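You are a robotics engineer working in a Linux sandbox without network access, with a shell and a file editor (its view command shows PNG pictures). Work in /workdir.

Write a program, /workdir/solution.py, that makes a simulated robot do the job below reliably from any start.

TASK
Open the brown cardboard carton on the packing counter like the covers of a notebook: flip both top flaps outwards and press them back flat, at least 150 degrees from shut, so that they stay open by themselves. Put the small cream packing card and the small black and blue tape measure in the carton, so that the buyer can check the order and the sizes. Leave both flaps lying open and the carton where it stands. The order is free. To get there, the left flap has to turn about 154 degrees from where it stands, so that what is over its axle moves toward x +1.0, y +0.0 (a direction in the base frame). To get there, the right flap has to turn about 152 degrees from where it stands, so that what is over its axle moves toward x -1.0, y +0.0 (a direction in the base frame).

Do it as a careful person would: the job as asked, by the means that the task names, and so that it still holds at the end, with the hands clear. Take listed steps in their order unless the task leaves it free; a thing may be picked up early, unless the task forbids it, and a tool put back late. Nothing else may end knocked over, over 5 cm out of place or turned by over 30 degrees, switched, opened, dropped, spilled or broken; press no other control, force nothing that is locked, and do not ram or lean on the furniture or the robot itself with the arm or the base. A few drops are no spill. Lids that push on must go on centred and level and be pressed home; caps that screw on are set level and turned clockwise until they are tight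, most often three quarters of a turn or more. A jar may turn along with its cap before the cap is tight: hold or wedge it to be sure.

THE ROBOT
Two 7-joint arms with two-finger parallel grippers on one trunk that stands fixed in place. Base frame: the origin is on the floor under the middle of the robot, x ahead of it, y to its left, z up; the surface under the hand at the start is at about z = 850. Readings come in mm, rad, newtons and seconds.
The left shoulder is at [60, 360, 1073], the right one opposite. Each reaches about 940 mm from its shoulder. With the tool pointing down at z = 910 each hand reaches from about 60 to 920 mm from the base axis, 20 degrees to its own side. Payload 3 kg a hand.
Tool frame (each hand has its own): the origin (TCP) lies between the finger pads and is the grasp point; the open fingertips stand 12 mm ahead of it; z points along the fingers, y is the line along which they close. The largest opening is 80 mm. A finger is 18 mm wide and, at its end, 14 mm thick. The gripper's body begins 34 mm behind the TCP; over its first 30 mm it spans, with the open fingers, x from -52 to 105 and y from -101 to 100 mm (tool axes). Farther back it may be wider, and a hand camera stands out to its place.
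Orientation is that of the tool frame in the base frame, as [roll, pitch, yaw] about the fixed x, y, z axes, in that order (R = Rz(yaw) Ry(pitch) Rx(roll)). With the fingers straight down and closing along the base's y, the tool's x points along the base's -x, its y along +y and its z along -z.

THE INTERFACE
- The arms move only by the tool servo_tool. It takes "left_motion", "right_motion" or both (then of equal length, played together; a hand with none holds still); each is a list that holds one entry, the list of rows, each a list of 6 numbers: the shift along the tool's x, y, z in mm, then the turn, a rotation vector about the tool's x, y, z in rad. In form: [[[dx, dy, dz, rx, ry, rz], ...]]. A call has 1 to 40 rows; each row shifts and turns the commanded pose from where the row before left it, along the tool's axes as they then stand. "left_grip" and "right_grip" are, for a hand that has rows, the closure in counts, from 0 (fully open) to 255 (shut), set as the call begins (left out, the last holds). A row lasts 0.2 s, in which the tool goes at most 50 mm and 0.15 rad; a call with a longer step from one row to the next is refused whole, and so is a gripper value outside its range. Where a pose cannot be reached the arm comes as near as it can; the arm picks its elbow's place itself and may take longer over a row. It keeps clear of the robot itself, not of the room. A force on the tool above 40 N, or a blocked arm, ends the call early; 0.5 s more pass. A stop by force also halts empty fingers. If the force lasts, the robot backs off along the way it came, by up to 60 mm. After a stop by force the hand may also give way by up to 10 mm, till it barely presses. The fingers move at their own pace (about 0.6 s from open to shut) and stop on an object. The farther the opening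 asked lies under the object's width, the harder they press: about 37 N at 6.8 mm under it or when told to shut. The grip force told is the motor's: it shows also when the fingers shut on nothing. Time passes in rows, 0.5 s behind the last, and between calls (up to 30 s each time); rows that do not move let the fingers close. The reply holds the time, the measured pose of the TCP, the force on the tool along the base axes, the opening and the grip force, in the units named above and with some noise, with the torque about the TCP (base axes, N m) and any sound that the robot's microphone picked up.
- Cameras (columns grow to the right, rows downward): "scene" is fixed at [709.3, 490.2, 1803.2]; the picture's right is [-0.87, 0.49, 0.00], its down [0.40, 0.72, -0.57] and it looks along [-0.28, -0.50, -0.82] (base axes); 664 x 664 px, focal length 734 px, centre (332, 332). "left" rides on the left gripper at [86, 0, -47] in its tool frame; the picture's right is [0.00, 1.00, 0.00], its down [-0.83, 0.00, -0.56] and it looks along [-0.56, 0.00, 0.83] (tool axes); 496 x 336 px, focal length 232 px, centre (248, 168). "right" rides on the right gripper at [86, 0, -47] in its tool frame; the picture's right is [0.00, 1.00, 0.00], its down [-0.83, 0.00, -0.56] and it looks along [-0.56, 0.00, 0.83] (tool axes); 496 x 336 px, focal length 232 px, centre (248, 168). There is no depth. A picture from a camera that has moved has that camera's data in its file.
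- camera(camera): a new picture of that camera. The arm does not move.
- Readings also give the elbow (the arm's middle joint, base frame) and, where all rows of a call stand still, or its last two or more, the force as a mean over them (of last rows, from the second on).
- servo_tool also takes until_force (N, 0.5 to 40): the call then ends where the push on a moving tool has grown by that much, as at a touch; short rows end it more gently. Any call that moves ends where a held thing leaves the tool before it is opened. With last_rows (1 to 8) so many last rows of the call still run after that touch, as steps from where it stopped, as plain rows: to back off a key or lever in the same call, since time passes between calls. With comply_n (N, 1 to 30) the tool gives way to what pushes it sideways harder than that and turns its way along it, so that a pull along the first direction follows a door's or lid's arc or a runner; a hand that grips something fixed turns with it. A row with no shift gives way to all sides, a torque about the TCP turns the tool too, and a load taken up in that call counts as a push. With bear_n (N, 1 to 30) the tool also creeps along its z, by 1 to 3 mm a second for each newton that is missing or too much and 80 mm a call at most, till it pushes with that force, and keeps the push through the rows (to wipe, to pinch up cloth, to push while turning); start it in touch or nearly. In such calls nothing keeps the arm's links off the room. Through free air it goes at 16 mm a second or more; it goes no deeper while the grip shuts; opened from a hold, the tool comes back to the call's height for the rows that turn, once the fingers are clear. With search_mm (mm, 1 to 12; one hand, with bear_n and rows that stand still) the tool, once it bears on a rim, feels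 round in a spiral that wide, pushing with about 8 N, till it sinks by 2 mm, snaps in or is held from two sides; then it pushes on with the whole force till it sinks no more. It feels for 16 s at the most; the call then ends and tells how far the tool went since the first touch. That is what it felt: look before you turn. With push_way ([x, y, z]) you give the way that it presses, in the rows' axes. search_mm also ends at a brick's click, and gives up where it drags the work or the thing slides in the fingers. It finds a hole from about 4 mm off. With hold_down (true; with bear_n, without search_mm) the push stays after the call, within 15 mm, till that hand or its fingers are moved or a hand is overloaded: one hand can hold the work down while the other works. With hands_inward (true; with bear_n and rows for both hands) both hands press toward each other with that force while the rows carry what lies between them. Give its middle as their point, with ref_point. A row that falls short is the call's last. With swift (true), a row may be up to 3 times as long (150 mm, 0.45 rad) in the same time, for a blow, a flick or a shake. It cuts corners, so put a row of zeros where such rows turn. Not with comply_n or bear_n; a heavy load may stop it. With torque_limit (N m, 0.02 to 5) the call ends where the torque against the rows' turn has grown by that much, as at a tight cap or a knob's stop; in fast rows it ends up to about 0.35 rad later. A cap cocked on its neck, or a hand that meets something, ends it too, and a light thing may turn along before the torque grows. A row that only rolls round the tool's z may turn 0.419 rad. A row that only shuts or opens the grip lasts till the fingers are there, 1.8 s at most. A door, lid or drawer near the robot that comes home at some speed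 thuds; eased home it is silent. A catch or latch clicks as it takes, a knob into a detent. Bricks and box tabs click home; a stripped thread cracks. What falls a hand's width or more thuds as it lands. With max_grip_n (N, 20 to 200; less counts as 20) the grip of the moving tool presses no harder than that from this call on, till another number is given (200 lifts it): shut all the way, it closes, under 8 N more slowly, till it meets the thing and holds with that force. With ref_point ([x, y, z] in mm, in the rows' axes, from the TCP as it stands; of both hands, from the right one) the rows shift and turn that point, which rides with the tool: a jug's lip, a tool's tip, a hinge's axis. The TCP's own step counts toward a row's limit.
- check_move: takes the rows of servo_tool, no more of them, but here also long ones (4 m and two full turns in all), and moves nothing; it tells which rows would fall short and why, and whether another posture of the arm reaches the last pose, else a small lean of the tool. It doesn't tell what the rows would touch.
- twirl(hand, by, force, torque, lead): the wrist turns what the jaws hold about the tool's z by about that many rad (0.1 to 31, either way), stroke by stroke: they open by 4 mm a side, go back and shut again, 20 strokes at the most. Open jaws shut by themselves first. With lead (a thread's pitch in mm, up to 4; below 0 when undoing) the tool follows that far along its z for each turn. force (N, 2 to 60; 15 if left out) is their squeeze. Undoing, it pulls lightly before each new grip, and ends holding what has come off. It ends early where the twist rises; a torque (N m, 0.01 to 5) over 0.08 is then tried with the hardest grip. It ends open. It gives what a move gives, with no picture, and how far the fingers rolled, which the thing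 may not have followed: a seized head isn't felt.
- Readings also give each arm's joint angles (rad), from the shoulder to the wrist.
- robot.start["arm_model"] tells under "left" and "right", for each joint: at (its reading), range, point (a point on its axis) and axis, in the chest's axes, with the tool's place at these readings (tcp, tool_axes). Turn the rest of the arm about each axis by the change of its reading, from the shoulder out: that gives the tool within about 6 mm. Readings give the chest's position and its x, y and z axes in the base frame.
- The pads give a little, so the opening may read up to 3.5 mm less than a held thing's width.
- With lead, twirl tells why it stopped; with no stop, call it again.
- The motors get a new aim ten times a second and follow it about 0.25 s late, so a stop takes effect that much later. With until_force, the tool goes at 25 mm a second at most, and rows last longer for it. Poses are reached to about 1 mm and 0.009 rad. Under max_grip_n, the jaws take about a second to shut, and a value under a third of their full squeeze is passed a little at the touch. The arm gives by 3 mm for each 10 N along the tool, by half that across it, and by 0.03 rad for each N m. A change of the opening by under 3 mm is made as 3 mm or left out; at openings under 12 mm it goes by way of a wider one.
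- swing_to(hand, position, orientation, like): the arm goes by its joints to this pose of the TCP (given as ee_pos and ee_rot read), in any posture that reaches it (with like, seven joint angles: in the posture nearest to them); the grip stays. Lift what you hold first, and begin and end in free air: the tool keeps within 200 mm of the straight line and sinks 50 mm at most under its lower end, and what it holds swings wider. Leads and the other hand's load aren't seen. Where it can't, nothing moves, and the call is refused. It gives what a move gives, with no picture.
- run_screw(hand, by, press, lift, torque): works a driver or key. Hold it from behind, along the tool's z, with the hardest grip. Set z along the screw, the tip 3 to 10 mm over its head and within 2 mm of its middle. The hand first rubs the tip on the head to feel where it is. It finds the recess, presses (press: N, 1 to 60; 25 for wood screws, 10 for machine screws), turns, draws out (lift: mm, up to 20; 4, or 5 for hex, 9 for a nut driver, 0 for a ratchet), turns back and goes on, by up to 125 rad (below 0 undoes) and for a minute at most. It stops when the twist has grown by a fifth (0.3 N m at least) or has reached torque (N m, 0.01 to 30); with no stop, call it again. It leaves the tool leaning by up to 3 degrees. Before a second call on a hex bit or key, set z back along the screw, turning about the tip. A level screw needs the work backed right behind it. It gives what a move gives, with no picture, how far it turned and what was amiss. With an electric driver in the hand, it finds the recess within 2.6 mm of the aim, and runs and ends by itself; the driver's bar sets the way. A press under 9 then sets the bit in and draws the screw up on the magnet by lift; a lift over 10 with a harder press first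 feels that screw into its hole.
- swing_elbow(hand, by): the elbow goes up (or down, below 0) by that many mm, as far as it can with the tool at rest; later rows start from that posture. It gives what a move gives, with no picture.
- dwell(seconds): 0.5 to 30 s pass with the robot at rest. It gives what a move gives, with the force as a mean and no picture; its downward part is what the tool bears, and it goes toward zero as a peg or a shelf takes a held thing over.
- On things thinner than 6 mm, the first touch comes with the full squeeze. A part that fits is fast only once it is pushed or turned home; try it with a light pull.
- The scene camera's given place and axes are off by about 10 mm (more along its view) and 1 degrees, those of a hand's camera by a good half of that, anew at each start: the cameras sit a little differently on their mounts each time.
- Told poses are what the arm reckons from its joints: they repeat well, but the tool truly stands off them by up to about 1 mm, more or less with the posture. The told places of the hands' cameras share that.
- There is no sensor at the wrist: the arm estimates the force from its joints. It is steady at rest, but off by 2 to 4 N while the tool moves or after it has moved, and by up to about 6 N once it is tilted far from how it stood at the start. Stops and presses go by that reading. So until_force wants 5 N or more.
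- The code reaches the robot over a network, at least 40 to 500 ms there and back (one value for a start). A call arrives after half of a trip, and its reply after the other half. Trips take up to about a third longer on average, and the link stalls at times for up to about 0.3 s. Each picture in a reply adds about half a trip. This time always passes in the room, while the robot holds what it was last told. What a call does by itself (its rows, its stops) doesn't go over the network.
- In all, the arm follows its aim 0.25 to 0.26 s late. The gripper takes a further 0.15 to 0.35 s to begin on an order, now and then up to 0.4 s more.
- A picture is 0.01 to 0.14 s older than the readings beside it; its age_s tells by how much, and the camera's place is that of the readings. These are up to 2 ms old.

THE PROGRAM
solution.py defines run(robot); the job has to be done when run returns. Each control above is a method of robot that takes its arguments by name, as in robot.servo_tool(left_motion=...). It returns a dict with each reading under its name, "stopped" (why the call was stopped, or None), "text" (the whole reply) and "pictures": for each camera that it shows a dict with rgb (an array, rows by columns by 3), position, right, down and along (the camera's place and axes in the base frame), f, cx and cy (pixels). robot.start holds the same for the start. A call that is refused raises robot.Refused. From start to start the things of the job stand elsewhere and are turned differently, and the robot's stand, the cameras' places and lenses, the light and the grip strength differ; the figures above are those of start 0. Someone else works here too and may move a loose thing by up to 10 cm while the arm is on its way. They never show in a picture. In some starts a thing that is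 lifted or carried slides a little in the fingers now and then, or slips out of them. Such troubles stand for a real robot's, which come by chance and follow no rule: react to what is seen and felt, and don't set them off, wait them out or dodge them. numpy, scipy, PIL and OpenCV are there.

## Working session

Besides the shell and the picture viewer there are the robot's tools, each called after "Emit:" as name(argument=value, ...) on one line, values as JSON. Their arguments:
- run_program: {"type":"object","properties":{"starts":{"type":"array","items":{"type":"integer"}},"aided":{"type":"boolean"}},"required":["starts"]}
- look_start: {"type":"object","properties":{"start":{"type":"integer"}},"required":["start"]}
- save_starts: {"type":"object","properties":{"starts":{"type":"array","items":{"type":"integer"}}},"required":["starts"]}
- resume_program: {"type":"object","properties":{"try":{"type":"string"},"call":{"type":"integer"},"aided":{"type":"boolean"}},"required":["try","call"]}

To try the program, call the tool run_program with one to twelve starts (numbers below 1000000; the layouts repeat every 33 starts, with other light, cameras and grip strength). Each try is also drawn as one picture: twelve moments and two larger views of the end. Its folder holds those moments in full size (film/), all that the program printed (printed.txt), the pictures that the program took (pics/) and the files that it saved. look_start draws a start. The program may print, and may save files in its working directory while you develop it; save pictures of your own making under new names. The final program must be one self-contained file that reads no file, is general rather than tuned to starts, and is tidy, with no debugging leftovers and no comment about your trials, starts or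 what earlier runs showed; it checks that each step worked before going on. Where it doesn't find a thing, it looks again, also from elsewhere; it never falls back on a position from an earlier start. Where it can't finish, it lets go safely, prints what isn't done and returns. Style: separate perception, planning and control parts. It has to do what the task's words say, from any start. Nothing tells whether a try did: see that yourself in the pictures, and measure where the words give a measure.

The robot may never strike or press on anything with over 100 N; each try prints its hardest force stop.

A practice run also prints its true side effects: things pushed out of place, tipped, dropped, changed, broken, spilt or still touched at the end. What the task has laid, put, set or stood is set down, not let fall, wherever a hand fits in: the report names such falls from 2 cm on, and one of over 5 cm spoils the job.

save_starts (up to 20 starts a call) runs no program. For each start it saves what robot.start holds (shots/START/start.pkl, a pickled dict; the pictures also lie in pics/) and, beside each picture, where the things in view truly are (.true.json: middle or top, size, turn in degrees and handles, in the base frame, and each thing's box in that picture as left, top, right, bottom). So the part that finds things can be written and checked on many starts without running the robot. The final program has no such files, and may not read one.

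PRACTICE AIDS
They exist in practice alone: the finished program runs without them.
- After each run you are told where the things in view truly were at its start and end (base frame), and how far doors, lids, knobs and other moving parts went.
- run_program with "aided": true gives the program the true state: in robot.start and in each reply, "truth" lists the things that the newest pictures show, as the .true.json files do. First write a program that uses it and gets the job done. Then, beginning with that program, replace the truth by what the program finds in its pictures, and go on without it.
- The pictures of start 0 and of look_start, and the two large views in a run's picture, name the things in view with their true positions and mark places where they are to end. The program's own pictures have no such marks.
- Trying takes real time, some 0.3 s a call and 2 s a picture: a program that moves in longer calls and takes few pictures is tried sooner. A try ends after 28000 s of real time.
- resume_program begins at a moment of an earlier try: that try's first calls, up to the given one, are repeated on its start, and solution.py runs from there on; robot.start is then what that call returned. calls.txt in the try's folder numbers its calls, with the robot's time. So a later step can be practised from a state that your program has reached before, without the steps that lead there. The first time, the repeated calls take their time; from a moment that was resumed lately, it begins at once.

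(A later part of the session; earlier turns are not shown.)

```bash
cd /workdir; cat dev/src/40_job.py
```

```text
# ======================================================================================
# The job
# ======================================================================================

TRIES, TURNS = 4, 3     # a step gets so many tries before the other steps have their turn, and so many turns
SEARCHES = 12           # rounds of pictures, in all, for things that have got out of sight
STOW = "stow the tape measure in an end of the carton"


class Job:
    def __init__(self, robot):
        self.arms, self.scene, self.tries = Arms(robot), None, Counter()
        self.doubted = []           # places where a look from close by has missed a thing
        self.chosen, self.failed = [], []   # the plans of this try, and those of each try that ended in a setback
        self.tape_set_down = False

    def do(self):
        self.survey()
        while steps := [step for step in self.steps_left() if self.tries[step[0]] < TURNS * TRIES]:
            name, action = min(steps, key=lambda step: self.tries[step[0]] // TRIES)
            self.tries[name] += 1
            self.chosen = []
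            try:
                action()
            except Setback as setback:
                print(f"{name}: {setback}")
                self.failed.append(self.chosen)
            self.stand_back()
            self.take_stock()
            if "carton" in self.scene.unseen:
                raise Setback("the carton is not in sight")

    def steps_left(self):
        """What is still to do, in the order to do it: names and actions."""
        scene, carton = self.scene, self.scene.carton
        tape_out = not (scene.stowed("tape") or scene.packed("tape") and self.tape_set_down)
        sides = [side for side in (1, -1) if carton.angle(side) < FLAP_OPEN]
        first = [side for side in sides if carton.angle(side) > deg(30)]
        if sides and not first:
            first = list(flaps_before_tape(scene, sides)) if tape_out and scene.known("tape") else sides[:1]
        steps = [(f"open the {'far' if side > 0 else 'near'} flap", partial(self.open_flap, side))
                 for side in first + [side for side in sides if side not in first]]
        if tape_out:
            steps.insert(len(first), ("put the tape measure in", self.put_tape))
        elif scene.tape.level == SHIRTS and not sides and self.tries[STOW] < TRIES:
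            steps.append((STOW, partial(self.put_tape, to_stow=True)))
        if bottle_hinders(scene):
            steps.insert(0, ("stand the bottle aside", self.shift_bottle))
        if not scene.packed("card"):
            on_flap = scene.known("card") and scene.card.level == SHIRTS
            steps.append(("wipe the card in", self.wipe_card) if on_flap else ("put the card in", self.put_card))
        return steps

    # ---- Looking

    def views_from(self, stations):
        views = []
        for goals in stations:
            with suppress(Setback):
                self.arms.move_both(goals)
            views += [self.arms.look(hand) for hand in goals]
        return views

    def survey(self):
        views = [self.arms.view(hand, self.arms.state) for hand in HANDS] + self.views_from([first_poses()])
        for number in range(3):
            patches = brown_patches(views)
            middle = np.mean([self.arms.pose(hand).position for hand in HANDS], axis=0) + 150 * AHEAD
            views = views[:4] + self.views_from(survey_poses(*(patches[0] if patches else middle)[:2], number))
            self.arms.lenses = calibrate(views)
            counter, carton = find_counter(views), find_carton(views)
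            if counter and carton:
                scene = self.scene = Scene(*counter, carton, self.arms.shoulders, {"tape", "card", "bottle"})
                self.recognise(views, sorted(scene.unseen))
                self.search()
                scene.unseen.discard("bottle")
                scene.clutter = columns_under(foreign(find_clutter(views, *counter), scene))
                scene.marks = foreign(find_marks([view.without(carton.hulls()) for view in views], *counter), scene)
                scene.bottle_goal = bottle_goal(scene)
                return
        raise Setback("the carton and the counter were not found")

    def recognise(self, views, names):
        scene = self.scene
        for name in names:
            if not scene.stowed(name) and (thing := FINDERS[name](views, scene, getattr(scene, name))):
                setattr(scene, name, thing)
                scene.unseen.discard(name)

    def search(self):
        """Look from other places, as long as a thing is unseen."""
        scene = self.scene
        for _ in range(3):
            if scene.unseen and self.tries["search"] < SEARCHES:
                self.tries["search"] += 1
                names, number = [name for name in FINDERS if name in scene.unseen], self.tries["search"] % 3
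                guesses = [thing.middle for name in names if (thing := getattr(scene, name))]
                stations = [spot_pose(guess, scene.carton.y, number) for guess in guesses]
                self.recognise(self.views_from(stations + survey_poses(scene.carton.x, scene.carton.y, number)), names)

    def take_stock(self):
        self.scene.unseen.add("carton")
        self.recognise([self.arms.look(hand) for hand in HANDS], FINDERS)
        self.search()

    def see(self, hand, name, tolerance=np.inf):
        """What this hand's camera shows of a thing, which has to be within a tolerance of its known place.

        From close by it may be hidden. So where it is missed, but then seen again from afar, that holds.
        """
        known = getattr(self.scene, name)
        seen = FINDERS[name]([self.arms.look(hand)], self.scene, known)
        if seen and np.linalg.norm(seen.middle - known.middle) < tolerance:
            return seen
        if any(np.linalg.norm(place - known.middle) < SAME_PLACE for place in self.doubted):
            return known
        self.doubted.append(known.middle)
        self.scene.unseen.add(name)
        raise Setback(f"the {name} is not where it was")

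    # ---- Getting about

    def choose(self, plans, load=None):
        """The best of these plans that the arm can follow, and the way to its start."""
        arms = self.arms
        for plan in ranked(self.scene, plans, {hand: arms.pose(hand) for hand in HANDS}, self.failed)[:30]:
            opening = plan.opening if load is None else arms.opening(plan.hand)
            for route in routes(self.scene, arms.pose(plan.hand), plan.start, opening, load):
                if arms.can_follow(plan.hand, route + plan.path[1:]):
                    self.chosen.append(plan)
                    return plan, route
        raise Setback("there is no room for the hand, or no arm reaches")

    def approach(self, name, plans):
        """Go to the start of the best plan and look from there, till what is seen leaves the plan as it is."""
        if name in self.scene.unseen:
            raise Setback(f"the {name} is not in sight")
        plan, route = self.choose(plans())
        for _ in range(4):
            hand = plan.hand
            self.arms.move(hand, route, opening=plan.opening)
            setattr(self.scene, name, self.see(hand, name))
            plan, route = self.choose(plan for plan in plans() if plan.hand == hand)
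            if self.arms.pose(hand).distance(plan.start) < 25:
                break
        self.arms.move(hand, route, SLOW, plan.opening)
        return plan

    def carry(self, plans, load):
        """Take a load to above the best of these places that the arm does get to; gives that plan."""
        plans = list(plans)
        for _ in range(3):
            place, route = self.choose(plans, load)
            try:
                self.arms.move(place.hand, route, 30.0)
                return place
            except Lost:
                raise
            except Setback as setback:
                print(f"carry: {setback}")
                plans = [plan for plan in plans if plan.start.distance(place.start) > 60]
        raise Setback("no place in the carton was reached")

    def make_way(self, hand, point):
        aside = way_made(hand, self.arms.pose(hand), point)
        if self.arms.pose(hand).distance(aside) > 40:
            self.arms.feel(hand, [aside], FAST)

    def stand_back(self):
        """Take both hands up and aside, to where they watch the carton."""
        for hand, goal in watch_poses(self.scene.carton.x, self.scene.carton.y).items():
            for _ in range(3):
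                try:
                    if self.arms.pose(hand).distance(goal) > 40:
                        self.withdraw(hand, goal)
                    elif self.arms.wound_up(hand):
                        self.arms.swing(hand, goal)
                except Setback as setback:
                    print(f"stand back: {setback}")
            if self.arms.opening(hand) > 5:
                self.arms.grip(hand, SHUT)

    def withdraw(self, hand, goal):
        """Back out from among the things, and go to a pose; by the joints, if the arm can follow no way there."""
        arms, pose = self.arms, self.arms.pose(hand)
        if pose.position[2] < HINGE + 60:
            clear = pose.shifted(-20 * pose.axes[:, 2])
            arms.feel(hand, [clear, clear.shifted(60 * UP)], SLOW)
        for route in routes(self.scene, arms.pose(hand), goal, arms.opening(hand)):
            if arms.can_follow(hand, route):
                arms.move(hand, route)
                return
        arms.feel(hand, [aloft(arms.pose(hand), arms.shoulders[hand])], FAST)
        if arms.pose(hand).position[2] > HINGE + 80:
            arms.swing(hand, goal)

    @contextmanager
    def gripping(self, pick, load):
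        """Shut the fingers; if what follows goes wrong, set their load down where it was taken from."""
        arms, hand, origin = self.arms, pick.hand, self.arms.pose(pick.hand)
        try:
            arms.grip(hand, SHUT)
            yield
        except Lost:
            raise
        except Setback:
            if arms.pose(hand).distance(origin) > 6:
                here, above = arms.pose(hand), origin.shifted(2 * SLIDE * UP)
                ways = routes(self.scene, here, above, arms.opening(hand), load)
                arms.move(hand, next(ways, arch(here, above, HINGE + 150, False)), 30.0)
                arms.move(hand, [origin.shifted(SLIDE * UP)], SLOW)
                arms.set_down(hand, origin)
            arms.grip(hand, pick.opening)
            raise

    # ---- The steps

    def shift_bottle(self):
        plan = self.approach("bottle", partial(bottle_moves, self.scene))
        arms, hand = self.arms, plan.hand
        _, grasp, over, (down,), away = plan.legs
        arms.move(hand, grasp, SLOW, until_force=GUARD)
        self.see(hand, "bottle", SAME_PLACE)
        self.scene.guess("bottle", plan.goal)
        try:
            arms.grip(hand, SHUT)
            if arms.opening(hand) < CAP_RADIUS:
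                raise Lost("the bottle is not in the fingers")
            arms.move(hand, over, 3.0)
            arms.set_down(hand, down)
        finally:
            arms.grip(hand, WIDE)
        arms.move(hand, away, SLOW)
        self.recognise([arms.look(hand)], ["bottle"])

    def open_flap(self, side):
        try:
            plan = self.approach("carton", partial(flap_plans, self.scene, side))
        except Setback:
            self.tape_set_down = False      # if it waits on the shirts, it may be in the way there
            raise
        _, near, dip, hook, swing, flat, away = plan.legs
        arms, hand = self.arms, plan.hand
        arms.move(hand, near)
        arms.move(hand, dip, GENTLE, until_force=GUARD)
        arms.move(hand, hook, GENTLE)
        arms.move(hand, swing, 18.0)
        arms.move(hand, flat, GENTLE)
        self.scene.guess("carton", self.scene.carton.with_angle(side, FLAP_FLAT))
        arms.move(hand, away)

    def put_tape(self, to_stow=False):
        scene, arms = self.scene, self.arms
        if max(scene.carton.angle(-1), scene.carton.angle(1)) < deg(120):
            raise Setback("the carton is shut")
        pick = self.approach("tape", partial(tape_picks, scene, to_stow))
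        hand, grasp = pick.hand, pick.legs[1][0]
        self.make_way(OTHER[hand], grasp.position)
        arms.move(hand, [grasp], SLOW, until_force=GUARD)
        self.see(hand, "tape", SAME_PLACE)
        scene.unseen.add("tape")
        places = [*tape_slots(scene, pick, end_costs(scene)), *tape_rests(scene, pick, corner_costs(scene))]
        load = grasp.local(np.concatenate([scene.tape.hull(), scene.tape.hull() - SLIDE * UP]))
        with self.gripping(pick, load):
            self.check_tape(hand)
            lift, _ = self.choose(tape_lifts(scene, pick, load), load)
            arms.move(hand, lift.path, SLOW)
            place = self.carry(places, load)
            _, lower, (down,), away = place.legs
            scene.guess("tape", place.goal)
            arms.move(hand, lower, GENTLE, until_force=GUARD)
            self.check_tape(hand)
            arms.set_down(hand, down)
            self.check_tape(hand)
        arms.grip(hand, pick.opening)
        self.tape_set_down = True
        arms.move(hand, away, SLOW)
        self.recognise([arms.look(hand)], ["tape"])

    def check_tape(self, hand):
        if self.arms.opening(hand) < TAPE_THICKNESS - 10:
            raise Lost("the tape measure is not in the fingers")

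    def put_card(self):
        scene, arms = self.scene, self.arms
        if min(scene.carton.angle(-1), scene.carton.angle(1)) < deg(120):
            raise Setback("the carton is not open")
        pick = self.slide_card()
        hand, (start, under, lift, _) = pick.hand, pick.legs
        try:
            place = self.scoop_card(pick)
        except Setback:
            arms.retrace(hand, start + under + lift)    # a finger that rose under the card would flip it off the edge
            raise
        scene.guess("card", place.goal)
        arms.grip(hand, AJAR)
        arms.move(hand, place.legs[2], SLOW)
        self.recognise([arms.look(hand)], ["card"])

    def scoop_card(self, pick):
        """Take the card off the counter's edge and lower it into the carton; gives the plan that led there."""
        scene, arms = self.scene, self.arms
        hand, (card, skew) = pick.hand, pick.goal
        _, under, lift, away = pick.legs
        scene.guess("card", card)
        arms.move(hand, under, 8.0, until_force=GUARD)
        arms.move(hand, lift, GENTLE)
        with self.gripping(pick, scooped_card(skew)):
            arms.move(hand, away[:1], SLOW)
            if card_near([arms.look(hand)], scene, card):
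                raise Setback("the card still lies on the counter")
            arms.move(hand, away[1:], 25.0)
            for _ in range(3):
                held = self.inspect_card(hand, skew)
                place = self.carry(card_places(scene, hand, held, np.sign(skew)), held)
                if not arms.feel(hand, place.legs[1], SLOW, until_force=GUARD):
                    break
                arms.move(hand, place.legs[0], SLOW)
        return place

    def inspect_card(self, hand, skew):
        """Show the card, which may have slid in the fingers, to the other hand; gives its corners in the tool frame."""
        arms, other, scooped = self.arms, OTHER[hand], scooped_card(skew)
        self.carry(card_shows(self.scene, hand, skew), scooped)
        view, = self.views_from([{other: watch_pose_on(other, self.scene.carton, arms.pose(hand).position)}])
        held = find_held_card(view, arms.pose(hand))
        return scooped if held is None else held

    def wipe_card(self):
        wipe = self.approach("card", partial(card_wipes, self.scene))
        arms, hand = self.arms, wipe.hand
        _, (touch,), slide, away = wipe.legs
        arms.move(hand, [touch.shifted(15 * UP)], 25.0)
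        arms.move(hand, [touch], GENTLE)
        self.scene.guess("card", wipe.goal)
        arms.drag(hand, touch, slide, 6.0)
        arms.move(hand, away, 25.0)

    def slide_card(self):
        """Slide the card till it overhangs the counter's edge; gives the plan to scoop it up, begun."""
        scene, arms = self.scene, self.arms
        if not scene.known("card"):
            raise Setback("the card is not in sight")
        station, _ = self.choose(card_stations(scene))
        hand, goal = station.hand, station.goal[0]
        for _ in range(8):
            card = scene.card
            if -3 < card.x - goal.x < 4 and abs(card.y - goal.y) < 10 and abs(card.yaw) < deg(5):
                if hand != station.hand:
                    self.stand_back()
                pick, route = self.choose(card_scoops(scene, card, [station.hand]))
                arms.move(pick.hand, route, opening=WIDE)
                self.see(pick.hand, "card", SAME_PLACE)
                return pick
            stroke = self.approach("card", partial(card_strokes, scene, goal))
            hand, (_, (touch,), slide, away) = stroke.hand, stroke.legs
            arms.move(hand, [touch.shifted(15 * UP)], 25.0)
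            arms.move(hand, [touch], GENTLE)
            self.see(hand, "card", SAME_PLACE)
            scene.guess("card", stroke.goal)
            arms.drag(hand, touch, slide, 7.0)
            arms.move(hand, [slide[-1].shifted(6 * UP)] + away, 25.0)
            self.recognise([arms.look(hand)], ["card"])
            if not scene.known("card"):
                break
        raise Setback("the card did not come to the edge")


def run(robot):
    job = Job(robot)
    try:
        job.do()
    except Setback as setback:
        print(f"Stopped: {setback}")
    left = [name for name, _ in job.steps_left()] if job.scene else ["all of the job"]
    print("Not done: " + ", ".join(left) if left else "Done.")
```

```bash
cd /workdir; cat dev/src/20_plan.py
```

```text
# ======================================================================================
# Planning
# ======================================================================================

WRIST_REACH = (200.0, 715.0)    # how near to its shoulder, and how far from it, an arm takes its wrist
WRIST_BEHIND, WRIST_ASIDE = 210.0, 88.0     # of the TCP and of the tool's axis
UPPER_ARM, FOREARM = 327.0, 393.0
FOREARM_KINK = deg(12)          # between the forearm's axis and the line from the elbow to the wrist
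EASY_TWIST = deg(135)           # of the last joint, from the middle of its range; beyond it, the arm winds up to help
HOPELESS = 3000.0               # the price of a step for which there is no plan
HOOK_LEAN, FLAT_LEAN = deg(20), deg(45)     # of the fingers, as they hook a flap and as they press it flat
SWING_LEANS = deg([45, 34, 25])             # as they swing it; the lesser ones spare the arm's reach
BOTTLE_SHIFT = 44.0             # at the most, so that it still stands in its place
SLIDE = 35.0                    # how far the tape measure may slide down in the fingers, and still be held
SLOT_GAP = 5.0                  # under it, where it is expected to touch down in an end of the carton
ON_THE_SHIRTS = 200.0           # the cost of putting it where it sticks out, and has to be taken up again
ON_ITS_SIDE = 280.0             # the further cost of leaving it lying, as it fits in an end only upright
EDGE_MARGIN = 120.0             # how far from the counter's edge it stays on the counter, should it slip out
OVERHANG = 31.0                 # of the card, over the counter's edge
NEAR_EDGE = 55.0                # from that edge to the middle of a card that is still safe to turn
SCOOP_SKEWS = deg([30, 40, 43, 46, -30, -40, -43, -46])
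SCOOP_REACH = 222.0             # the least for a wrist that is skewed to the right: the forearm nears the arm's foot
SCOOP_TILT = deg(35)
SCOOP_DEPTH, HELD_DEPTH = 12.0, 8.0     # of the TCP beyond the card's edge: aimed at, and once it is gripped
SCOOP_OFFSET = 26.0             # of the TCP from the card's middle, toward the wrist
STAND_PLACE, STAND_GAP = 155.0, 2.0     # of the card as it is let go: along the carton, and over its floor
STAND_TILT = deg(85)
WIPE_BEYOND = 8.0               # how far within a flap's hinge a card that lies on it is drawn


class Plan(NamedTuple):
    """Legs of poses for one hand. The first leg is the one pose where it waits, clear of everything."""
    hand: str
    legs: list
    opening: float
    cost: float
    room: float
    goal: object = None

    @property
    def start(self):
        return self.legs[0][0]

    @property
    def path(self):
        return [pose for leg in self.legs for pose in leg]


def leaning(way, lean):
    """Tool axes with the camera toward `way` and the fingers pointing down and, by `lean`, that way too."""
    return frame(way * np.sin(lean) - UP * np.cos(lean), way)


def tool_pose(point, axes, tool_point):
    """The pose that puts this point of the tool at that point of the room."""
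    return Pose(point - axes @ np.array(tool_point, float), axes)


def camera_pose(position, target, yaw):
    """The pose from which the hand's camera looks at a spot of the counter, the picture's top toward `yaw`."""
    position = np.array(position, float)
    along = unit(at_height(target, TOP) - position)
    return tool_pose(position, frame(along, np.cross(-heading(yaw), along)) @ CAMERA_AXES.T, CAMERA_PLACE)


def watch_poses(x, y):
    """Where the hands wait, out of each other's way, and see a carton that stands at x, y."""
    return {hand: camera_pose((min(x - 130, 480), y + side * 370, 1340), (x + 30, y + side * 60), deg(180 - side * 55))
            for hand, side in zip(HANDS, (1, -1))}


def watch_pose_on(hand, carton, point):
    """The pose that turns a waiting hand's camera to a point over the carton."""
    eye = watch_poses(carton.x, carton.y)[hand].placed(CAMERA_PLACE)
    target = eye + (point - eye) * (eye[2] - TOP) / (eye[2] - point[2])
    return camera_pose(eye, target, deg(125 if hand == "left" else 235))


def way_made(hand, pose, point):
    """The pose of a waiting hand, moved to its own side till the other arm has room to rise at a point."""
    outward = LEFT if hand == "left" else -LEFT
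    return pose.shifted(np.clip(300 - (pose.position - point) @ outward, 0, 220) * outward)


def first_poses():
    return {"left": camera_pose((400, 170, 1340), (600, 140), np.pi),
            "right": camera_pose((400, -360, 1330), (560, -290), np.pi)}


def survey_poses(x, y, number):
    """Pairs of poses that show the whole counter round a carton at x, y; each number gives other ones."""
    shift = number * np.array([-20.0, 45.0 * (-1) ** number, -10.0])
    table = (((530, 110, 120, 150, 155), (530, -430, 40, -370, 210)),
             ((540, 380, 120, 260, 205), (540, -150, 110, -170, 165)),
             ((380, 330, 60, 260, 175), (380, -170, 60, -120, 195)))
    return [{hand: camera_pose(np.array([place_x, y + place_y, 1325]) + shift, (x + aim_x, y + aim_y), deg(yaw))
             for hand, (place_x, place_y, aim_x, aim_y, yaw) in zip(HANDS, row)} for row in table] + [watch_poses(x, y)]


def spot_pose(spot, middle_y, number):
    """A pose for the hand on its side that shows a spot amid the picture; each number gives another one."""
    place = np.array([np.clip(spot[0], 400, 520), spot[1], 1290]) + 80 * heading(number * deg(120))
    return {"left" if spot[1] > middle_y else "right": camera_pose(place, spot, np.pi)}


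def hand_boxes(opening):
    """The hand as boxes in its tool frame, each as its low and its high corner: the body, and the fingers."""
    body = [((-20, -100, -70), (20, 100, -34)), ((-25, -101, -118), (25, 101, -70)), ((-32, -60, -118), (32, 60, -65)),
            ((-54, -17, -89), (-20, 17, -53)), ((20, -10, -90), (76, 10, -62)), ((76, -15, -85), (113, 15, -45)),
            ((-78, 12, -168), (-12, 78, -102)), ((-45, -45, -160), (45, 45, -100)), ((-55, -55, -310), (55, 55, -160))]
    finger = np.array([((-9, 0, -6), (9, 15, TIP)), ((-9, 3, -14), (9, 21, -6)), ((-11, 8, -34), (11, 26, -14))])
    finger = finger + [0, opening / 2, 0]
    return np.array(body, float), np.concatenate([finger, np.sort(finger * [1, -1, 1], axis=1)])


@cache
def hand_corners(opening):
    return np.array([list(itertools.product(*box.T)) for box in np.concatenate(hand_boxes(opening))])


def obstacles(scene, carton=True, tape=True, bottle=True):
    parts = [scene.clutter]
    if bottle and scene.bottle:
        parts.append(scene.bottle.points())
    if carton:
        parts.append(scene.carton.points())
    if tape and scene.known("tape"):
        parts.append(scene.tape.hull())
    return np.concatenate(parts)


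def clearance(scene, points, path, opening, load=None):
    """The least distance along a path, up to 40 mm, of the hand and its load from the points and the furniture."""
    body, fingers = hand_boxes(opening)
    boxes = np.concatenate([body, fingers] + ([[(load.min(0), load.max(0))]] if load is not None else []))
    corners = np.concatenate([list(itertools.product(*box.T)) for box in body])
    least = 40.0
    for pose in path[:1] + in_steps(path, 25.0, 0.2):
        local = pose.local(points)
        local = local[np.all((local > boxes[:, 0].min(0) - least) & (local < boxes[:, 1].max(0) + least), axis=1)]
        gaps = np.maximum(boxes[:, :1] - local, local - boxes[:, 1:])
        distances = np.linalg.norm(np.maximum(gaps, 0), axis=2) + np.minimum(gaps.max(2), 0)
        x, _, z = (pose.position + corners @ pose.axes.T).T
        counter = np.maximum(scene.edge - x, z - TOP)
        handles = np.maximum(scene.edge - HANDLE_DEPTH - x, z - HANDLE_TOP)
        least = min(distances.min(initial=least), counter.min(), handles.min(), scene.wall - x.max())
        if least < 0:
            break
    return least


def arch(start, goal, least_height, long_way):
    """The way from one pose to another that crosses at this height at least, turning the short or the long way."""
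    begin, end = (at_height(pose.position, max(pose.position[2], least_height)) for pose in (start, goal))
    twist = start.turn_to(goal)
    roll = -np.sign(twist[2]) * 2 * np.pi * long_way * UP
    return [Pose(begin + part * (end - begin), start.axes @ turn(part * twist) @ turn(part * roll))
            for part in np.linspace(0, 1, 5)] + [goal]


def routes(scene, start, goal, opening, load=None):
    """Ways to a pose that clear whatever lies between: for each way of turning, the roomiest and the lowest."""
    if start.distance(goal) < 40:
        yield [goal]
        return
    room = partial(clearance, scene, obstacles(scene), opening=opening, load=load)
    at_start, at_goal = (min(25.0, room([pose]) - 2) for pose in (start, goal))
    for long_way in (False, True):
        ways, merits = [], []
        for rise in (0, 40, 90, 150, 220, 300):
            route = arch(start, goal, min(start.position[2], goal.position[2]) + rise, long_way)
            up, across, down = (min(room(part), 25.0) for part in ([start, route[0]], route[:-1], route[-2:]))
            if up >= min(at_start, 4) and across >= min(at_start, at_goal) and down >= at_goal:
                ways.append(route)
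                merits.append(up + across - rise / 30)
                if across == 25:
                    break
        if ways:
            yield from (ways[index] for index in sorted({0, np.argmax(merits)}, reverse=True))


def aloft(pose, shoulder):
    """The pose raised above all things, and drawn in if it is far from the shoulder."""
    rise, outward = max(0, 1200 - pose.position[2]), at_height(pose.position - shoulder, 0)
    return pose.shifted(rise * UP - np.clip(np.linalg.norm(outward) - 450, 0, rise) * unit(outward))


def wrist_distance(pose, shoulder):
    x, y, z = pose.local(shoulder)
    return np.hypot(z + WRIST_BEHIND, np.hypot(x, y) - WRIST_ASIDE)


def twist_strain(pose, shoulder):
    """Grows with the last joint's twist, for an arm with its elbow up. The two arms are mirror images."""
    x, _, z = pose.axes.T
    forearm = hub = pose.position - WRIST_BEHIND * z - shoulder
    for _ in range(2):
        wrist = hub - WRIST_ASIDE * frame(z, forearm)[:, 0]
        span = np.linalg.norm(wrist)
        bend = np.arccos(min(1, (span ** 2 + FOREARM ** 2 - UPPER_ARM ** 2) / (2 * span * FOREARM))) + FOREARM_KINK
        forearm = frame(wrist, -UP) @ [np.sin(bend), 0, np.cos(bend)]
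    middle = frame(z, forearm) @ unit(np.array([-1, -np.sign(shoulder[1]), 0]))
    twist = np.arccos(np.clip(x @ middle, -1, 1))
    return twist + 12 * max(0, twist - EASY_TWIST)


def price(scene, plan):
    """A plan's own cost, raised for an arm near the end of its reach and for little room."""
    if plan.room <= 0:
        return np.inf
    reach = [wrist_distance(pose, scene.shoulders[plan.hand]) for pose in plan.path]
    beyond = max(WRIST_REACH[0] - min(reach), max(reach) - WRIST_REACH[1])
    strain = 1.5 * max(0, beyond + 40) + 20 * max(0, beyond)
    return plan.cost + strain + 3 * max(0, 20 - plan.room) + 30 * max(0, 6 - plan.room)


def best_price(scene, plans):
    return min([HOPELESS] + [price(scene, plan) for plan in plans])


def ranked(scene, plans, hands_at, failed):
    """The plans that leave room for the hand, the most promising first; one that a failed try has used is less so."""
    def rank(plan):
        failures = sum(any(plan.hand == other.hand and plan.start.distance(other.start) < 12 for other in used)
                       for used in failed)
        return price(scene, plan) + 0.05 * hands_at[plan.hand].distance(plan.start) + 40 * failures

    return sorted((plan for plan in plans if plan.room > 0), key=rank)


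def bottle_goal(scene):
    """A place close by where the bottle is out of the flaps' way, or as nearly so as can be; None if it may stay."""
    bottle, points = scene.bottle, obstacles(scene, carton=False, bottle=False)

    def cost(place):
        gap = scene.carton.sweep_gap(place.middle) - BOTTLE_RADIUS
        room = np.linalg.norm((points - place.middle)[:, :2], axis=1).min(initial=scene.wall - place.x) - BOTTLE_RADIUS
        shift = np.linalg.norm(place.middle - bottle.middle)
        return shift + 3 * max(0, 10 - gap) + 6 * max(0, -gap) + 3 * max(0, 8 - room)

    if not bottle or scene.carton.sweep_gap(bottle.middle) > BOTTLE_RADIUS:
        return None
    return min((Bottle(*(bottle.middle + shift * heading(yaw))[:2])
                for shift in np.linspace(12, BOTTLE_SHIFT, 12) for yaw in deg(np.arange(0, 360, 10))), key=cost)


def bottle_hinders(scene):
    """Whether the bottle has yet to go to its goal, for a flap that is still to be opened."""
    if not scene.bottle_goal:
        return False
    across, _ = scene.carton.local(scene.bottle.middle)
    astray = np.linalg.norm(scene.bottle.middle - scene.bottle_goal.middle)
    return astray > SAME_PLACE and scene.carton.angle(across) < FLAP_OPEN


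def bottle_moves(scene):
    """Take the bottle by its cap from the front, lift it just clear of the counter, and stand it at its goal."""
    bottle, goal, points = scene.bottle, scene.bottle_goal, obstacles(scene, bottle=False)
    for hand, swing, lean in itertools.product(HANDS, deg([0, 25, -25]), deg([60, 45, 75])):
        way = heading(yaw_between(AHEAD, bottle.middle - scene.shoulders[hand]) + swing)
        grasp = Pose(bottle.middle, leaning(way, lean))
        down, back = grasp.shifted(goal.middle - bottle.middle), -70 * grasp.axes[:, 2]
        over = [grasp.shifted(7 * UP), down.shifted(7 * UP)]
        legs = [[grasp.shifted(back)], [grasp], over, [down], [down.shifted(back)]]
        room = clearance(scene, points, [pose for leg in legs for pose in leg], WIDE)
        yield Plan(hand, legs, WIDE, 40 * abs(swing) + 40 * abs(lean - deg(55)), room, goal)


def flap_legs(carton, side, offset, swing_lean):
    """Wait above a flap's free edge, dip beside it, hook under it, swing it over, press it flat, and leave.

    The poses are those of the shut fingertips' leading edge, out from the hinge and up. Once the flap
    is hooked, that edge keeps to the flap's own circle till the flap is steep enough to slide on it.
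    """
    way, angle = side * carton.across, max(carton.angle(side), deg(1))

    def pose(out, up, lean):
        point = carton.point(side * HALF_WIDTH, offset, HINGE + up) + out * way
        return tool_pose(point, leaning(way, lean), (FINGER_HALF_WIDTH, 0, TIP))

    def polar(radius, bearing):
        return np.array([-radius * np.cos(bearing), radius * np.sin(bearing)])

    if angle < deg(30):
        out, underside = polar(FLAP_WIDTH, angle) - [0, BOARD / 2]
        heel = 2 * FINGER_HALF_WIDTH * np.sin(HOOK_LEAN)
        beside_flap = carton.angle(-side) < deg(30)
        up = max(underside - 8, BOARD / 2 + heel) if beside_flap else SHIRTS - HINGE + heel
        dip, hook = (out - 9, up), (out + (underside - up) * np.tan(HOOK_LEAN) + 3, up)
    else:
        dip, hook = polar(FLAP_WIDTH + 8, angle - deg(20)), polar(80, angle - deg(20))
< truncated lines 292-346 >
...k.opening, risk(way[0]) + np.abs(shift) @ [0.3, 0.5, 1], room)


def end_costs(scene):
    """The ends of the open carton that the tape measure may take, and what each adds to the card's cost."""
    if min(scene.carton.angle(-1), scene.carton.angle(1)) < FLAP_OPEN:
        return {}
    if scene.packed("card"):
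        return dict.fromkeys(scene.free_ends("card"), 0.0)
    places = list(card_places(scene, "right", scooped_card(SCOOP_SKEWS[1]), 1))
    return {end: best_price(scene, (plan for plan in places if end * scene.carton.local(plan.goal.middle)[1] < 0))
            - best_price(scene, places) for end in (-1, 1)}


def tape_on_shirts(carton, side, end, quarter, upright):
    depth = (TAPE_THICKNESS if upright else TAPE_HEIGHT, TAPE_LENGTH)[quarter % 2]
    x, y, _ = carton.point(side * 56, end * (SHIRTS_HALF_LENGTH - 18 - depth / 2), 0)
    return Tape(x, y, carton.yaw + quarter * np.pi / 2, SHIRTS, upright)


def corner_costs(scene):
    """The open corners of the carton, and what the tape measure adds to the other steps' cost if it rests there."""
    carton, costs = scene.carton, {}
    for side, end in itertools.product((-1, 1), (-1, 1)):
        if carton.angle(side) > deg(120):
            after = replace(scene, tape=tape_on_shirts(carton, side, end, 1, True), unseen=set())
            on_card = scene.packed("card") and scene.card.gaps(after.tape.hull()).min() < 10
            flap = best_price(after, flap_plans(after, -side)) if carton.angle(-side) < FLAP_OPEN else 0
            costs[side, end] = ON_THE_SHIRTS + 200 * on_card + flap
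    return costs


def tape_slots(scene, pick, ends):
    """Stand the tape measure on the carton's floor, between the shirts and an end wall.

    The fingers fit in there only if they hold it by its ends. It passes the rim at a distance, and the shirts too.
    """
    carton, tape, grasp = scene.carton, scene.tape, pick.legs[1][0]
    if not tape.upright or pick.opening < WIDE:
        return
    points = np.concatenate([obstacles(scene, tape=False), carton.shirts()])
    for (end, extra), half in itertools.product(ends.items(), (0, 1)):
        x, y, _ = carton.point(0, end * END_PLACE, 0)
        goal = replace(tape, x=x, y=y, yaw=carton.yaw + half * np.pi, level=FLOOR)
        down, inward = grasp.carried(tape, goal).shifted(SLOT_GAP * UP), -end * carton.along
        above, rim, shirts = (down.shifted((z - FLOOR - SLOT_GAP) * UP + shift * inward)
                              for z, shift in ((RIM + SLIDE + 20, 5), (RIM - 3, 5), (SHIRTS - 3, 0)))
        legs = [[above], [rim, shirts, down.shifted(SLIDE * UP)], [down], [above]]
        cost = extra + 0.1 * grasp.distance(down) + 15 * twist_strain(down, scene.shoulders[pick.hand])
        yield Plan(pick.hand, legs, WIDE, cost, clearance(scene, points, [above, down], WIDE), goal)


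def tape_rests(scene, pick, corners):
    """Put the tape measure on the shirts, in a corner of the carton: upright, if the hand can turn it so.

    If it has to lie, then with its round top inward, where there is room for the hand that will stand it up.
    """
    carton, tape, points, grasp = scene.carton, scene.tape, obstacles(scene, tape=False), pick.legs[1][0]
    for (side, end), quarter, upright in itertools.product(corners, range(4), {True, tape.upright}):
        goal = tape_on_shirts(carton, side, end, quarter, upright)
        down = grasp.carried(tape, goal)
        if down.placed(hand_corners(pick.opening))[..., 2].min() > SHIRTS + 3:
            near = down.shifted(SLIDE * UP)
            legs = [[near.shifted(35 * UP)], [near], [down], [down.shifted(-70 * down.axes[:, 2])]]
            cost = corners[side, end] + (not upright) * ON_ITS_SIDE + 100 * end * goal.axes[:, 1] @ carton.along
            cost += 0.2 * grasp.distance(down) + 15 * twist_strain(down, scene.shoulders[pick.hand])
            room = clearance(scene, points, [legs[0][0], down], pick.opening)
            yield Plan(pick.hand, legs, pick.opening, cost, room, goal)


def tape_picks(scene, to_stow=False):
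    """The grasps, each dearer by what it then costs its hand to put the tape measure in.

    On its way to be stowed in an end, it goes back on the shirts only to be stood up.
    """
    ends, corners = end_costs(scene), {} if to_stow and scene.tape.upright else corner_costs(scene)
    for grasp in tape_grasps(scene):
        if price(scene, grasp) < HOPELESS:
            extra = best_price(scene, tape_slots(scene, grasp, ends))
            if extra > ON_THE_SHIRTS:
                rests = (rest for rest in tape_rests(scene, grasp, corners) if rest.goal.upright or not to_stow)
                extra = min(extra, best_price(scene, rests))
            if extra < HOPELESS:
                yield grasp._replace(cost=grasp.cost + extra)


def flaps_before_tape(scene, sides):
    """Which of these flaps to open before the tape measure is taken, and in what order.

    An open flap may cover it on the counter; in the carton it may be in the way of opening the other.
    """
    def total(order):
        state, cost = scene, 0.0
        for side in order:
            cost += best_price(state, flap_plans(state, side))
            state = replace(state, carton=state.carton.with_angle(side, FLAP_FLAT))
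            gap = np.linalg.norm((patch(state.carton.flap(side)) - scene.tape.middle)[:, :2], axis=1).min()
            cost += max(0, 180 - gap)
        return cost + best_price(state, tape_picks(state))

    orders = [order for count in range(len(sides) // 2, 3) for order in itertools.permutations(sides, count)]
    return min(orders, key=total)


def card_track(scene, goal):
    """The places through which to slide the card to its goal, and the room that it has on that way."""
    card, points = scene.card, np.concatenate([obstacles(scene), scene.marks])
    points = points[(points[:, 2] < TOP + 40) & (card.gaps(points) > 4) & (card.gaps(points) < 400)]

    def room(track):
        return min(replace(b, x=x, y=y).gaps(points).min(initial=30.0) for a, b in zip([card] + track, track)
                   for x, y in np.linspace((a.x, a.y), (b.x, b.y), 12)[1:])

    halfway = (card.x + goal.x) / 2
    tracks = [[goal], [replace(goal, x=card.x), goal], [replace(goal, x=halfway, y=card.y), goal]]
    return max(((track, room(track)) for track in tracks), key=lambda way: min(way[1], 12))


def card_strokes(scene, goal):
    """Press on the card with both fingertips of the hand on that side, and draw it toward its goal.

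    It goes over the edge only if it lies square, under fingers that are wide apart on its far part.
    The other holds are for getting it out of a tight place.
    """
    card, points, hand = scene.card, obstacles(scene), "left" if goal.y > 0 else "right"
    goal = replace(goal, yaw=card.yaw + np.clip(goal.yaw - card.yaw, -deg(45), deg(45)))
    near_edge = replace(goal, x=max(goal.x, scene.edge + NEAR_EDGE))
    kinds = [(WIDE, goal if abs(card.yaw) < deg(12) else near_edge, [(24, 0, 0, 0), (10, 0, 0, 28)])]
    if np.linalg.norm(card.middle - near_edge.middle) > 30 and card.x > scene.edge + NEAR_EDGE - 10:
        kinds.append((26.0, near_edge, [(0, aside, twist, 140 + 30 * abs(twist))
                                        for aside in (0, 30, -30) for twist in deg(np.arange(-135, 136, 45))]))
    for opening, end, holds in kinds:
        track, _ = card_track(scene, end)
        for (back, aside, twist, cost), lean in itertools.product(holds, deg([30, 15, 0, -15])):
            spot = card.middle + back * heading(card.yaw) + aside * heading(card.yaw + np.pi / 2) + 4 * UP
            lowest = (-np.sign(lean) * FINGER_HALF_WIDTH, 0, TIP)
            touch = tool_pose(spot, leaning(-heading(card.yaw + twist), lean), lowest)
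            slide = [touch.carried(card, place) for place in track]
            legs = [[touch.shifted(100 * UP)], [touch], slide, [slide[-1].shifted(100 * UP)]]
            room = clearance(scene, points, [legs[0][0], touch] + slide, opening)
            yield Plan(hand, legs, opening, cost + 60 * abs(lean - deg(30)), room, end)


def card_grip(yaw, tilt, skew, facing):
    """Tool axes for a card that slopes down by `tilt` toward `yaw`.

    Within its plane, the fingers point `skew` to the left of that; the camera is on their left (`facing` 1) or right.
    """
    level = frame(heading(yaw + skew), heading(yaw + skew + facing * np.pi / 2))
    return turn(tilt * heading(yaw + np.pi / 2)) @ level


def card_scoops(scene, card, hands=HANDS):
    """Bring the lower finger under the card's overhang, lift it a little, and (once gripped) take it over the counter.

    The hand comes from the side, as there is no room for it between the counter and the shoulder.
    """
    points, inward, along = obstacles(scene), heading(card.yaw), heading(card.yaw + np.pi / 2)
    slope = turn(SCOOP_TILT * along) @ inward
    for skew, (rise, far) in itertools.product(SCOOP_SKEWS, ((90, 100), (150, 70))):
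        aside = -np.sign(skew) * along
        rim = card.middle - CARD_WIDTH / 2 * inward + SCOOP_OFFSET * aside
        touch = Pose(rim + WIDE / 2 * np.cross(slope, along) + SCOOP_DEPTH * slope,
                     card_grip(card.yaw, SCOOP_TILT, skew, np.sign(skew)))
        under, back = touch.shifted(-7 * UP), 15 * aside - 34 * inward
        legs = [[under.shifted(back + 70 * UP + 15 * aside)], [under.shifted(back), under], [touch.shifted(14 * UP)],
                [touch.shifted(z * UP + x * inward) for z, x in ((30, 6), (rise - 20, 30), (rise, far))]]
        held = legs[2] + legs[3] + [legs[3][-1].shifted(100 * UP)]
        room = min(clearance(scene, points, legs[0] + legs[1] + legs[2], WIDE),
                   clearance(scene, points, held, SHUT, scooped_card(skew)))
        for hand in hands:
            shoulder = scene.shoulders[hand]
            cramp = max(0, SCOOP_REACH - min(wrist_distance(pose, shoulder) for pose in legs[1] + legs[2]))
            cost = 300 * (card.y * shoulder[1] < 0) + (skew < 0) * (20 + 20 * cramp) + 0.3 * rise
            yield Plan(hand, legs, WIDE, cost, room, (card, skew))


def slide_cost(scene, goal):
    """The cost of little room on the way to a goal: for the card, and for the hand in its first and last stroke."""
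    _, room = card_track(scene, goal)
    if room < -15 or not any(stroke.room > 0 for stroke in card_strokes(scene, goal)):
        return HOPELESS
    nearly_there = replace(scene, card=replace(goal, x=scene.edge + NEAR_EDGE))
    last_stroke = min(best_price(nearly_there, card_strokes(nearly_there, goal)), HOPELESS / 4)
    return 3 * max(0, 15 - room) + 30 * max(0, 3 - room) + last_stroke


def card_stations(scene):
    """Places along the counter's edge to which the card can be slid, and from which it can be scooped up."""
    for shift in np.arange(-216, 217, 18):
        goal = Card(scene.edge + CARD_WIDTH / 2 - OVERHANG, scene.card.y + shift, 0.0, TOP)
        already_there = shift == 0 and scene.card.x < scene.edge + CARD_WIDTH / 2
        cost = -60 if already_there else 0.2 * abs(shift) + slide_cost(scene, goal)
        for plan in card_scoops(scene, goal) if cost < HOPELESS else ():
            yield plan._replace(cost=plan.cost + cost)


def scooped_card(skew):
    """Where the card's corners are in the tool frame, once it is scooped up."""
    middle = (CARD_WIDTH / 2 - HELD_DEPTH) * AHEAD + np.sign(skew) * SCOOP_OFFSET * LEFT
    return rectangle(middle, CARD_WIDTH / 2 * AHEAD, CARD_LENGTH / 2 * LEFT) @ card_grip(0.0, 0.0, skew, np.sign(skew))


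def card_shows(scene, hand, skew):
    """Hold the card over the carton, its face toward the other hand's camera."""
    spot = scene.carton.point(-30, 0, 1060)
    for shift, swing in itertools.product((0, 50), deg([0, 20, -20])):
        position = spot - shift * unit(at_height(spot - scene.shoulders[hand], 0))
        yaw = yaw_between(AHEAD, position - scene.shoulders[hand]) + np.sign(skew) * swing
        pose = Pose(position, card_grip(yaw, SCOOP_TILT, skew, np.sign(skew)))
        room = clearance(scene, obstacles(scene), [pose], SHUT, scooped_card(skew))
        yield Plan(hand, [[pose]], SHUT, 0.2 * shift + 40 * abs(swing), room)


def card_places(scene, hand, held, facing):
    """Stand the held card on the carton's floor, between the shirts and an end wall, and leave it leaning on that wall.

    On the soft shirts, an edge of it would dig in or spring away.
    """
    carton = scene.carton
    points = np.concatenate([obstacles(scene), carton.shirts()])
    for end, inward, across in itertools.product(scene.free_ends("tape"), (True, False), (0, -30, 30)):
        yaw = carton.yaw + end * (-1 if inward else 1) * np.pi / 2
        spot = carton.point(across, end * STAND_PLACE, 0)
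        for skew in deg(np.arange(-60, 61, 4)):
            axes = card_grip(yaw, STAND_TILT, skew, facing)
            corners = held @ axes.T
            middle = corners.mean(0)
            height = middle[2] - corners[:, 2].min()
            place = spot - (middle @ carton.across) * carton.across
            down = Pose(at_height(place, FLOOR + STAND_GAP - corners[:, 2].min()), axes)
            if down.position[2] < SHIRTS or height > CARD_LENGTH / 2 + 4:
                continue
            legs = [[down.shifted(110 * UP)], [down], [down.shifted(100 * UP)]]
            room = clearance(scene, points, [legs[0][0], down], SHUT)
            cost = 2 * height + 15 * max(0, height - 49) + 60 * (not inward) + 0.3 * abs(across)
            cost += 20 * twist_strain(down, scene.shoulders[hand])
            yield Plan(hand, legs, AJAR, cost, room, Card(*spot[:2], carton.yaw + np.pi / 2, FLOOR))


def card_wipes(scene):
    """Press on the outermost part of a card that lies on a flap, and draw it over the hinge onto the shirts."""
    carton, card = scene.carton, scene.card
    side, face = np.sign(carton.local(card.middle)[0]), patch(card.hull(), 2.0)
    outs = side * carton.local(face)[:, 0] - HALF_WIDTH
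    spot, inward = face[outs > outs.max() - 14].mean(0), -side * carton.across
    hinge = spot + max(0, side * carton.local(spot)[0] - HALF_WIDTH) * inward
    shift = (outs.max() + WIPE_BEYOND) * inward
    goal = replace(card, x=card.x + shift[0], y=card.y + shift[1])
    spots = (carton.draped(spot) + 4 * UP, at_height(hinge, HINGE + 5), at_height(spot + shift, HINGE + 2))
    points = obstacles(scene, carton=False)
    for way, lean in itertools.product((inward, -inward), deg([15, 30, 45])):
        track = [tool_pose(point, leaning(way, lean), (-FINGER_HALF_WIDTH, 0, TIP)) for point in spots]
        legs = [[track[0].shifted(100 * UP)], track[:1], track[1:], [track[-1].shifted(100 * UP)]]
        room = clearance(scene, points, [legs[0][0]] + track, SHUT)
        cost = 60 * abs(lean - deg(15 if way is inward else 35))
        for hand in HANDS:
            yield Plan(hand, legs, SHUT, cost + 30 * twist_strain(track[0], scene.shoulders[hand]), room, goal)
```

```bash
cd /workdir; sed -n 288,350p dev/src/20_plan.py; cat dev/src/30_control.py
```

```text
        up = max(underside - 8, BOARD / 2 + heel) if beside_flap else SHIRTS - HINGE + heel
        dip, hook = (out - 9, up), (out + (underside - up) * np.tan(HOOK_LEAN) + 3, up)
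    else:
        dip, hook = polar(FLAP_WIDTH + 8, angle - deg(20)), polar(80, angle - deg(20))
    radius, first = np.hypot(*hook), np.arctan2(hook[1], -hook[0])
    turned = np.array([part for part in (3, 6, 10, 15, 20, 26, *range(35, 170, 12)) if first + deg(part) < deg(153)])
    radii = radius - np.maximum(np.interp(turned, (0, 10, 25, 45, 90), (0, 0.5, 4, 12, radius - 80)), 0)
    leans = np.minimum(np.interp(turned, (0, 30), (HOOK_LEAN, FLAT_LEAN)),
                       np.interp(turned, (70, 110), (swing_lean, FLAT_LEAN)))
    swing = [pose(*polar(r, first + deg(part)), lean) for r, part, lean in zip(radii, turned, leans)]
    wait = pose(dip[0], dip[1] + 125, swing_lean - deg(15))
    down, flat = pose(*dip, HOOK_LEAN), pose(75, 29, FLAT_LEAN)
    return [[wait], [down.shifted(35 * UP)], [down], [pose(*hook, HOOK_LEAN)], swing, [flat], [flat.shifted(90 * UP)]]


def flap_plans(scene, side):
    points = obstacles(scene, carton=False)
    for offset, lean in itertools.product((0, -35, 35, -70, 70, -105, 105, -135, 135), SWING_LEANS):
        legs = flap_legs(scene.carton, side, offset, lean)
        room = clearance(scene, points, [pose for leg in legs for pose in leg], SHUT)
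        for hand in HANDS:
            cost = 0.3 * abs(offset) + max(0, abs(offset) - 105) + 130 * (FLAT_LEAN - lean)
            yield Plan(hand, legs, SHUT, cost + 30 * twist_strain(legs[0][0], scene.shoulders[hand]), room)


def tape_grasps(scene):
    """Wait above the tape measure, and come down with the fingers on both sides of it, or at both of its ends.

    The farthest leans, forward and back, are for standing it up if it lies.
    """
    tape, points = scene.tape, obstacles(scene, tape=False)
    if tape.upright:
        grips = [(0, TAPE_THICKNESS, height, 2 * (height - 46)) for height in (46, 52, 58, 63)]
        grips += [(1, TAPE_LENGTH, height, 4 * (height - 42)) for height in (42, 46, 50)]
        leans = deg([0, 12, 20, -20, 35, 50])
    else:
        grips, leans = [(0, TAPE_HEIGHT, 17, 0), (1, TAPE_LENGTH, 19, 40)], deg([0, 20, -25, 35, 55])
    for (quarter, width, height, cost), half, lean in itertools.product(grips, (0, 1), leans):
        axes = leaning(heading(tape.yaw + quarter * np.pi / 2 + half * np.pi), lean)
        grasp, opening = Pose(at_height(tape.middle, tape.level + height), axes), min(WIDE, width + 22)
        legs = [[grasp.shifted(-75 * axes[:, 2])], [grasp]]
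        room = clearance(scene, points, [legs[0][0], grasp], opening)
        for hand in HANDS:
            twist = twist_strain(grasp, scene.shoulders[hand])
            yield Plan(hand, legs, opening, cost + 60 * abs(lean) + 15 * twist, room)


def tape_lifts(scene, pick, load):
    """Raise the held tape measure: the way the hand came, or inward from the counter's edge while it is still low."""
    def risk(pose):
        return 4 * max(0, scene.edge + EDGE_MARGIN - pose.position[0])

    points, grasp = obstacles(scene, tape=False), pick.legs[1][0]
    lifted = grasp.shifted(12 * UP)
    yield Plan(pick.hand, [[lifted], [pick.start]], pick.opening, risk(pick.start), pick.room)
    for shift in itertools.product(range(0, 91, 15), range(-100, 101, 50), (15, 30)) if risk(pick.start) else ():
        way = [grasp.shifted(np.array(shift)), grasp.shifted(at_height(shift, 75))]
        room = clearance(scene, points, [lifted, *way, way[1].shifted(60 * UP)], pick.opening, load)
        yield Plan(pick.hand, [[lifted], way], pick.opening, risk(way[0]) + np.abs(shift) @ [0.3, 0.5, 1], room)


def end_costs(scene):
    """The ends of the open carton that the tape measure may take, and what each adds to the card's cost."""
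# ======================================================================================
# Control
# ======================================================================================

FAST, SLOW, GENTLE = 40.0, 15.0, 5.0    # mm a row
GUARD = 12.0                            # N; a push that ends a move near things


def rows_along(path, step, angle):
    poses = path[:1] + in_steps(path, step, angle)
    return [[float(value) for value in (*a.local(b.position), *a.turn_to(b))] for a, b in zip(poses, poses[1:])]


def grip_counts(opening):
    return int(round(255 * (1 - opening / WIDE)))


class Arms:
    """The two arms and their cameras."""

    def __init__(self, robot):
        self.robot, self.state = robot, robot.start
        self.lenses = {hand: Lens() for hand in HANDS}
        chest = np.array(robot.start["chest position"])
        self.shoulders = {hand: chest + robot.start["arm_model"][hand]["point"][0] for hand in HANDS}

    def pose(self, hand):
        return Pose(np.array(self.state[hand + "_ee_pos"], float),
                    Rotation.from_euler("xyz", self.state[hand + "_ee_rot"]).as_matrix())

    def opening(self, hand):
        return float(self.state[hand + "_gripper_width"])

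    def wound_up(self, hand):
        """Whether the shoulder's joints have turned against each other, which takes the first one near its end."""
        return abs(self.state[hand + "_joint angles"][2]) > 0.6

    def view(self, hand, reply):
        return View(reply["pictures"][hand], hand, self.opening(hand), self.lenses[hand])

    def look(self, hand):
        return self.view(hand, self.robot.camera(camera=hand))

    def can_follow(self, hand, path):
        rows = rows_along([self.pose(hand)] + path, 1000.0, 2.0)
        try:
            return "would fall short" not in self.robot.check_move(**{hand + "_motion": [rows]})["text"]
        except self.robot.Refused:
            return False

    def servo(self, **arguments):
        """One call of the servo; gives why it was stopped, or None."""
        try:
            self.state = self.robot.servo_tool(**arguments)
        except self.robot.Refused as refusal:
            raise Setback(f"a move was refused: {refusal}") from refusal
        if "left the tool" in (self.state["stopped"] or ""):
            raise Lost("it has slipped out of the fingers")
        return self.state["stopped"]

    def feel(self, hand, path, step, opening=None, **options):
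        """Follow a path as far as the tool gets; gives why it was stopped, or None."""
        rows = rows_along([self.pose(hand)] + path, step, 0.13)
        if opening is not None:
            options[hand + "_grip"] = grip_counts(opening)
        for first in range(0, len(rows), 40):
            stopped = self.servo(**{hand + "_motion": [rows[first:first + 40]]}, **options)
            if stopped:
                return stopped
        return None

    def move(self, hand, path, step=FAST, opening=None, **options):
        stopped = self.feel(hand, path, step, opening, **options)
        if stopped or self.pose(hand).distance(path[-1]) > 15:
            raise Setback(stopped or f"the {hand} hand fell short")

    def retrace(self, hand, path):
        """Go back along a path, if the hand has stopped somewhere on it."""
        poses = path[:1] + in_steps(path, 8.0, 0.13)
        distances = [pose.distance(self.pose(hand)) for pose in poses]
        if min(distances) < 25:
            self.feel(hand, poses[np.argmin(distances)::-1], 10.0)

    def move_both(self, goals):
        """Take both hands, with shut fingers, straight to poses in free air, as near as they get."""
        rows = {hand: rows_along([self.pose(hand), goal], FAST, 0.13)[:40] for hand, goal in goals.items()}
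        count = max(len(part) for part in rows.values())
        self.servo(**{hand + "_motion": [part + [[0.0] * 6] * (count - len(part))] for hand, part in rows.items()},
                   **{hand + "_grip": grip_counts(SHUT) for hand in goals})

    def swing(self, hand, goal):
        """Go by the joints, into a posture like the one at the start, but with the last joint amid its range."""
        model, orientation = self.robot.start["arm_model"][hand], Rotation.from_matrix(goal.axes).as_euler("xyz")
        like = [float(angle) for angle in (*model["at"][:-1], np.mean(model["range"][-1]))]
        try:
            self.state = self.robot.swing_to(hand=hand, position=goal.position.tolist(),
                                             orientation=orientation.tolist(), like=like)
        except self.robot.Refused as refusal:
            raise Setback(f"a swing was refused: {refusal}") from refusal

    def grip(self, hand, opening):
        self.servo(**{hand + "_motion": [[[0.0] * 6] * 3], hand + "_grip": grip_counts(opening)})

    def drag(self, hand, start, path, force):
        """From `start`, just above a surface: press down on it, and keep pressing along a path."""
        push = {"bear_n": force, "push_way": (-UP @ start.axes).tolist()}
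        stopped = self.servo(**{hand + "_motion": [[[0.0] * 6] * 6]}, **push)
        sunk = (self.pose(hand).position - start.position) * UP
        if stopped or abs(sunk[2]) > 12:
            raise Setback(stopped or "the fingers did not bear on the card")
        self.move(hand, [pose.shifted(sunk) for pose in path], 8.0, **push)

    def set_down(self, hand, goal):
        """Lower what the hand holds till it touches, which is expected at `goal`, a little below."""
        for _ in range(4):
            before = self.pose(hand).position[2]
            self.feel(hand, [goal.shifted(-6 * UP)], 2.0, until_force=6)
            height = self.pose(hand).position[2]
            if height < goal.position[2] + 2 or height > before - 1.5:
                return
```

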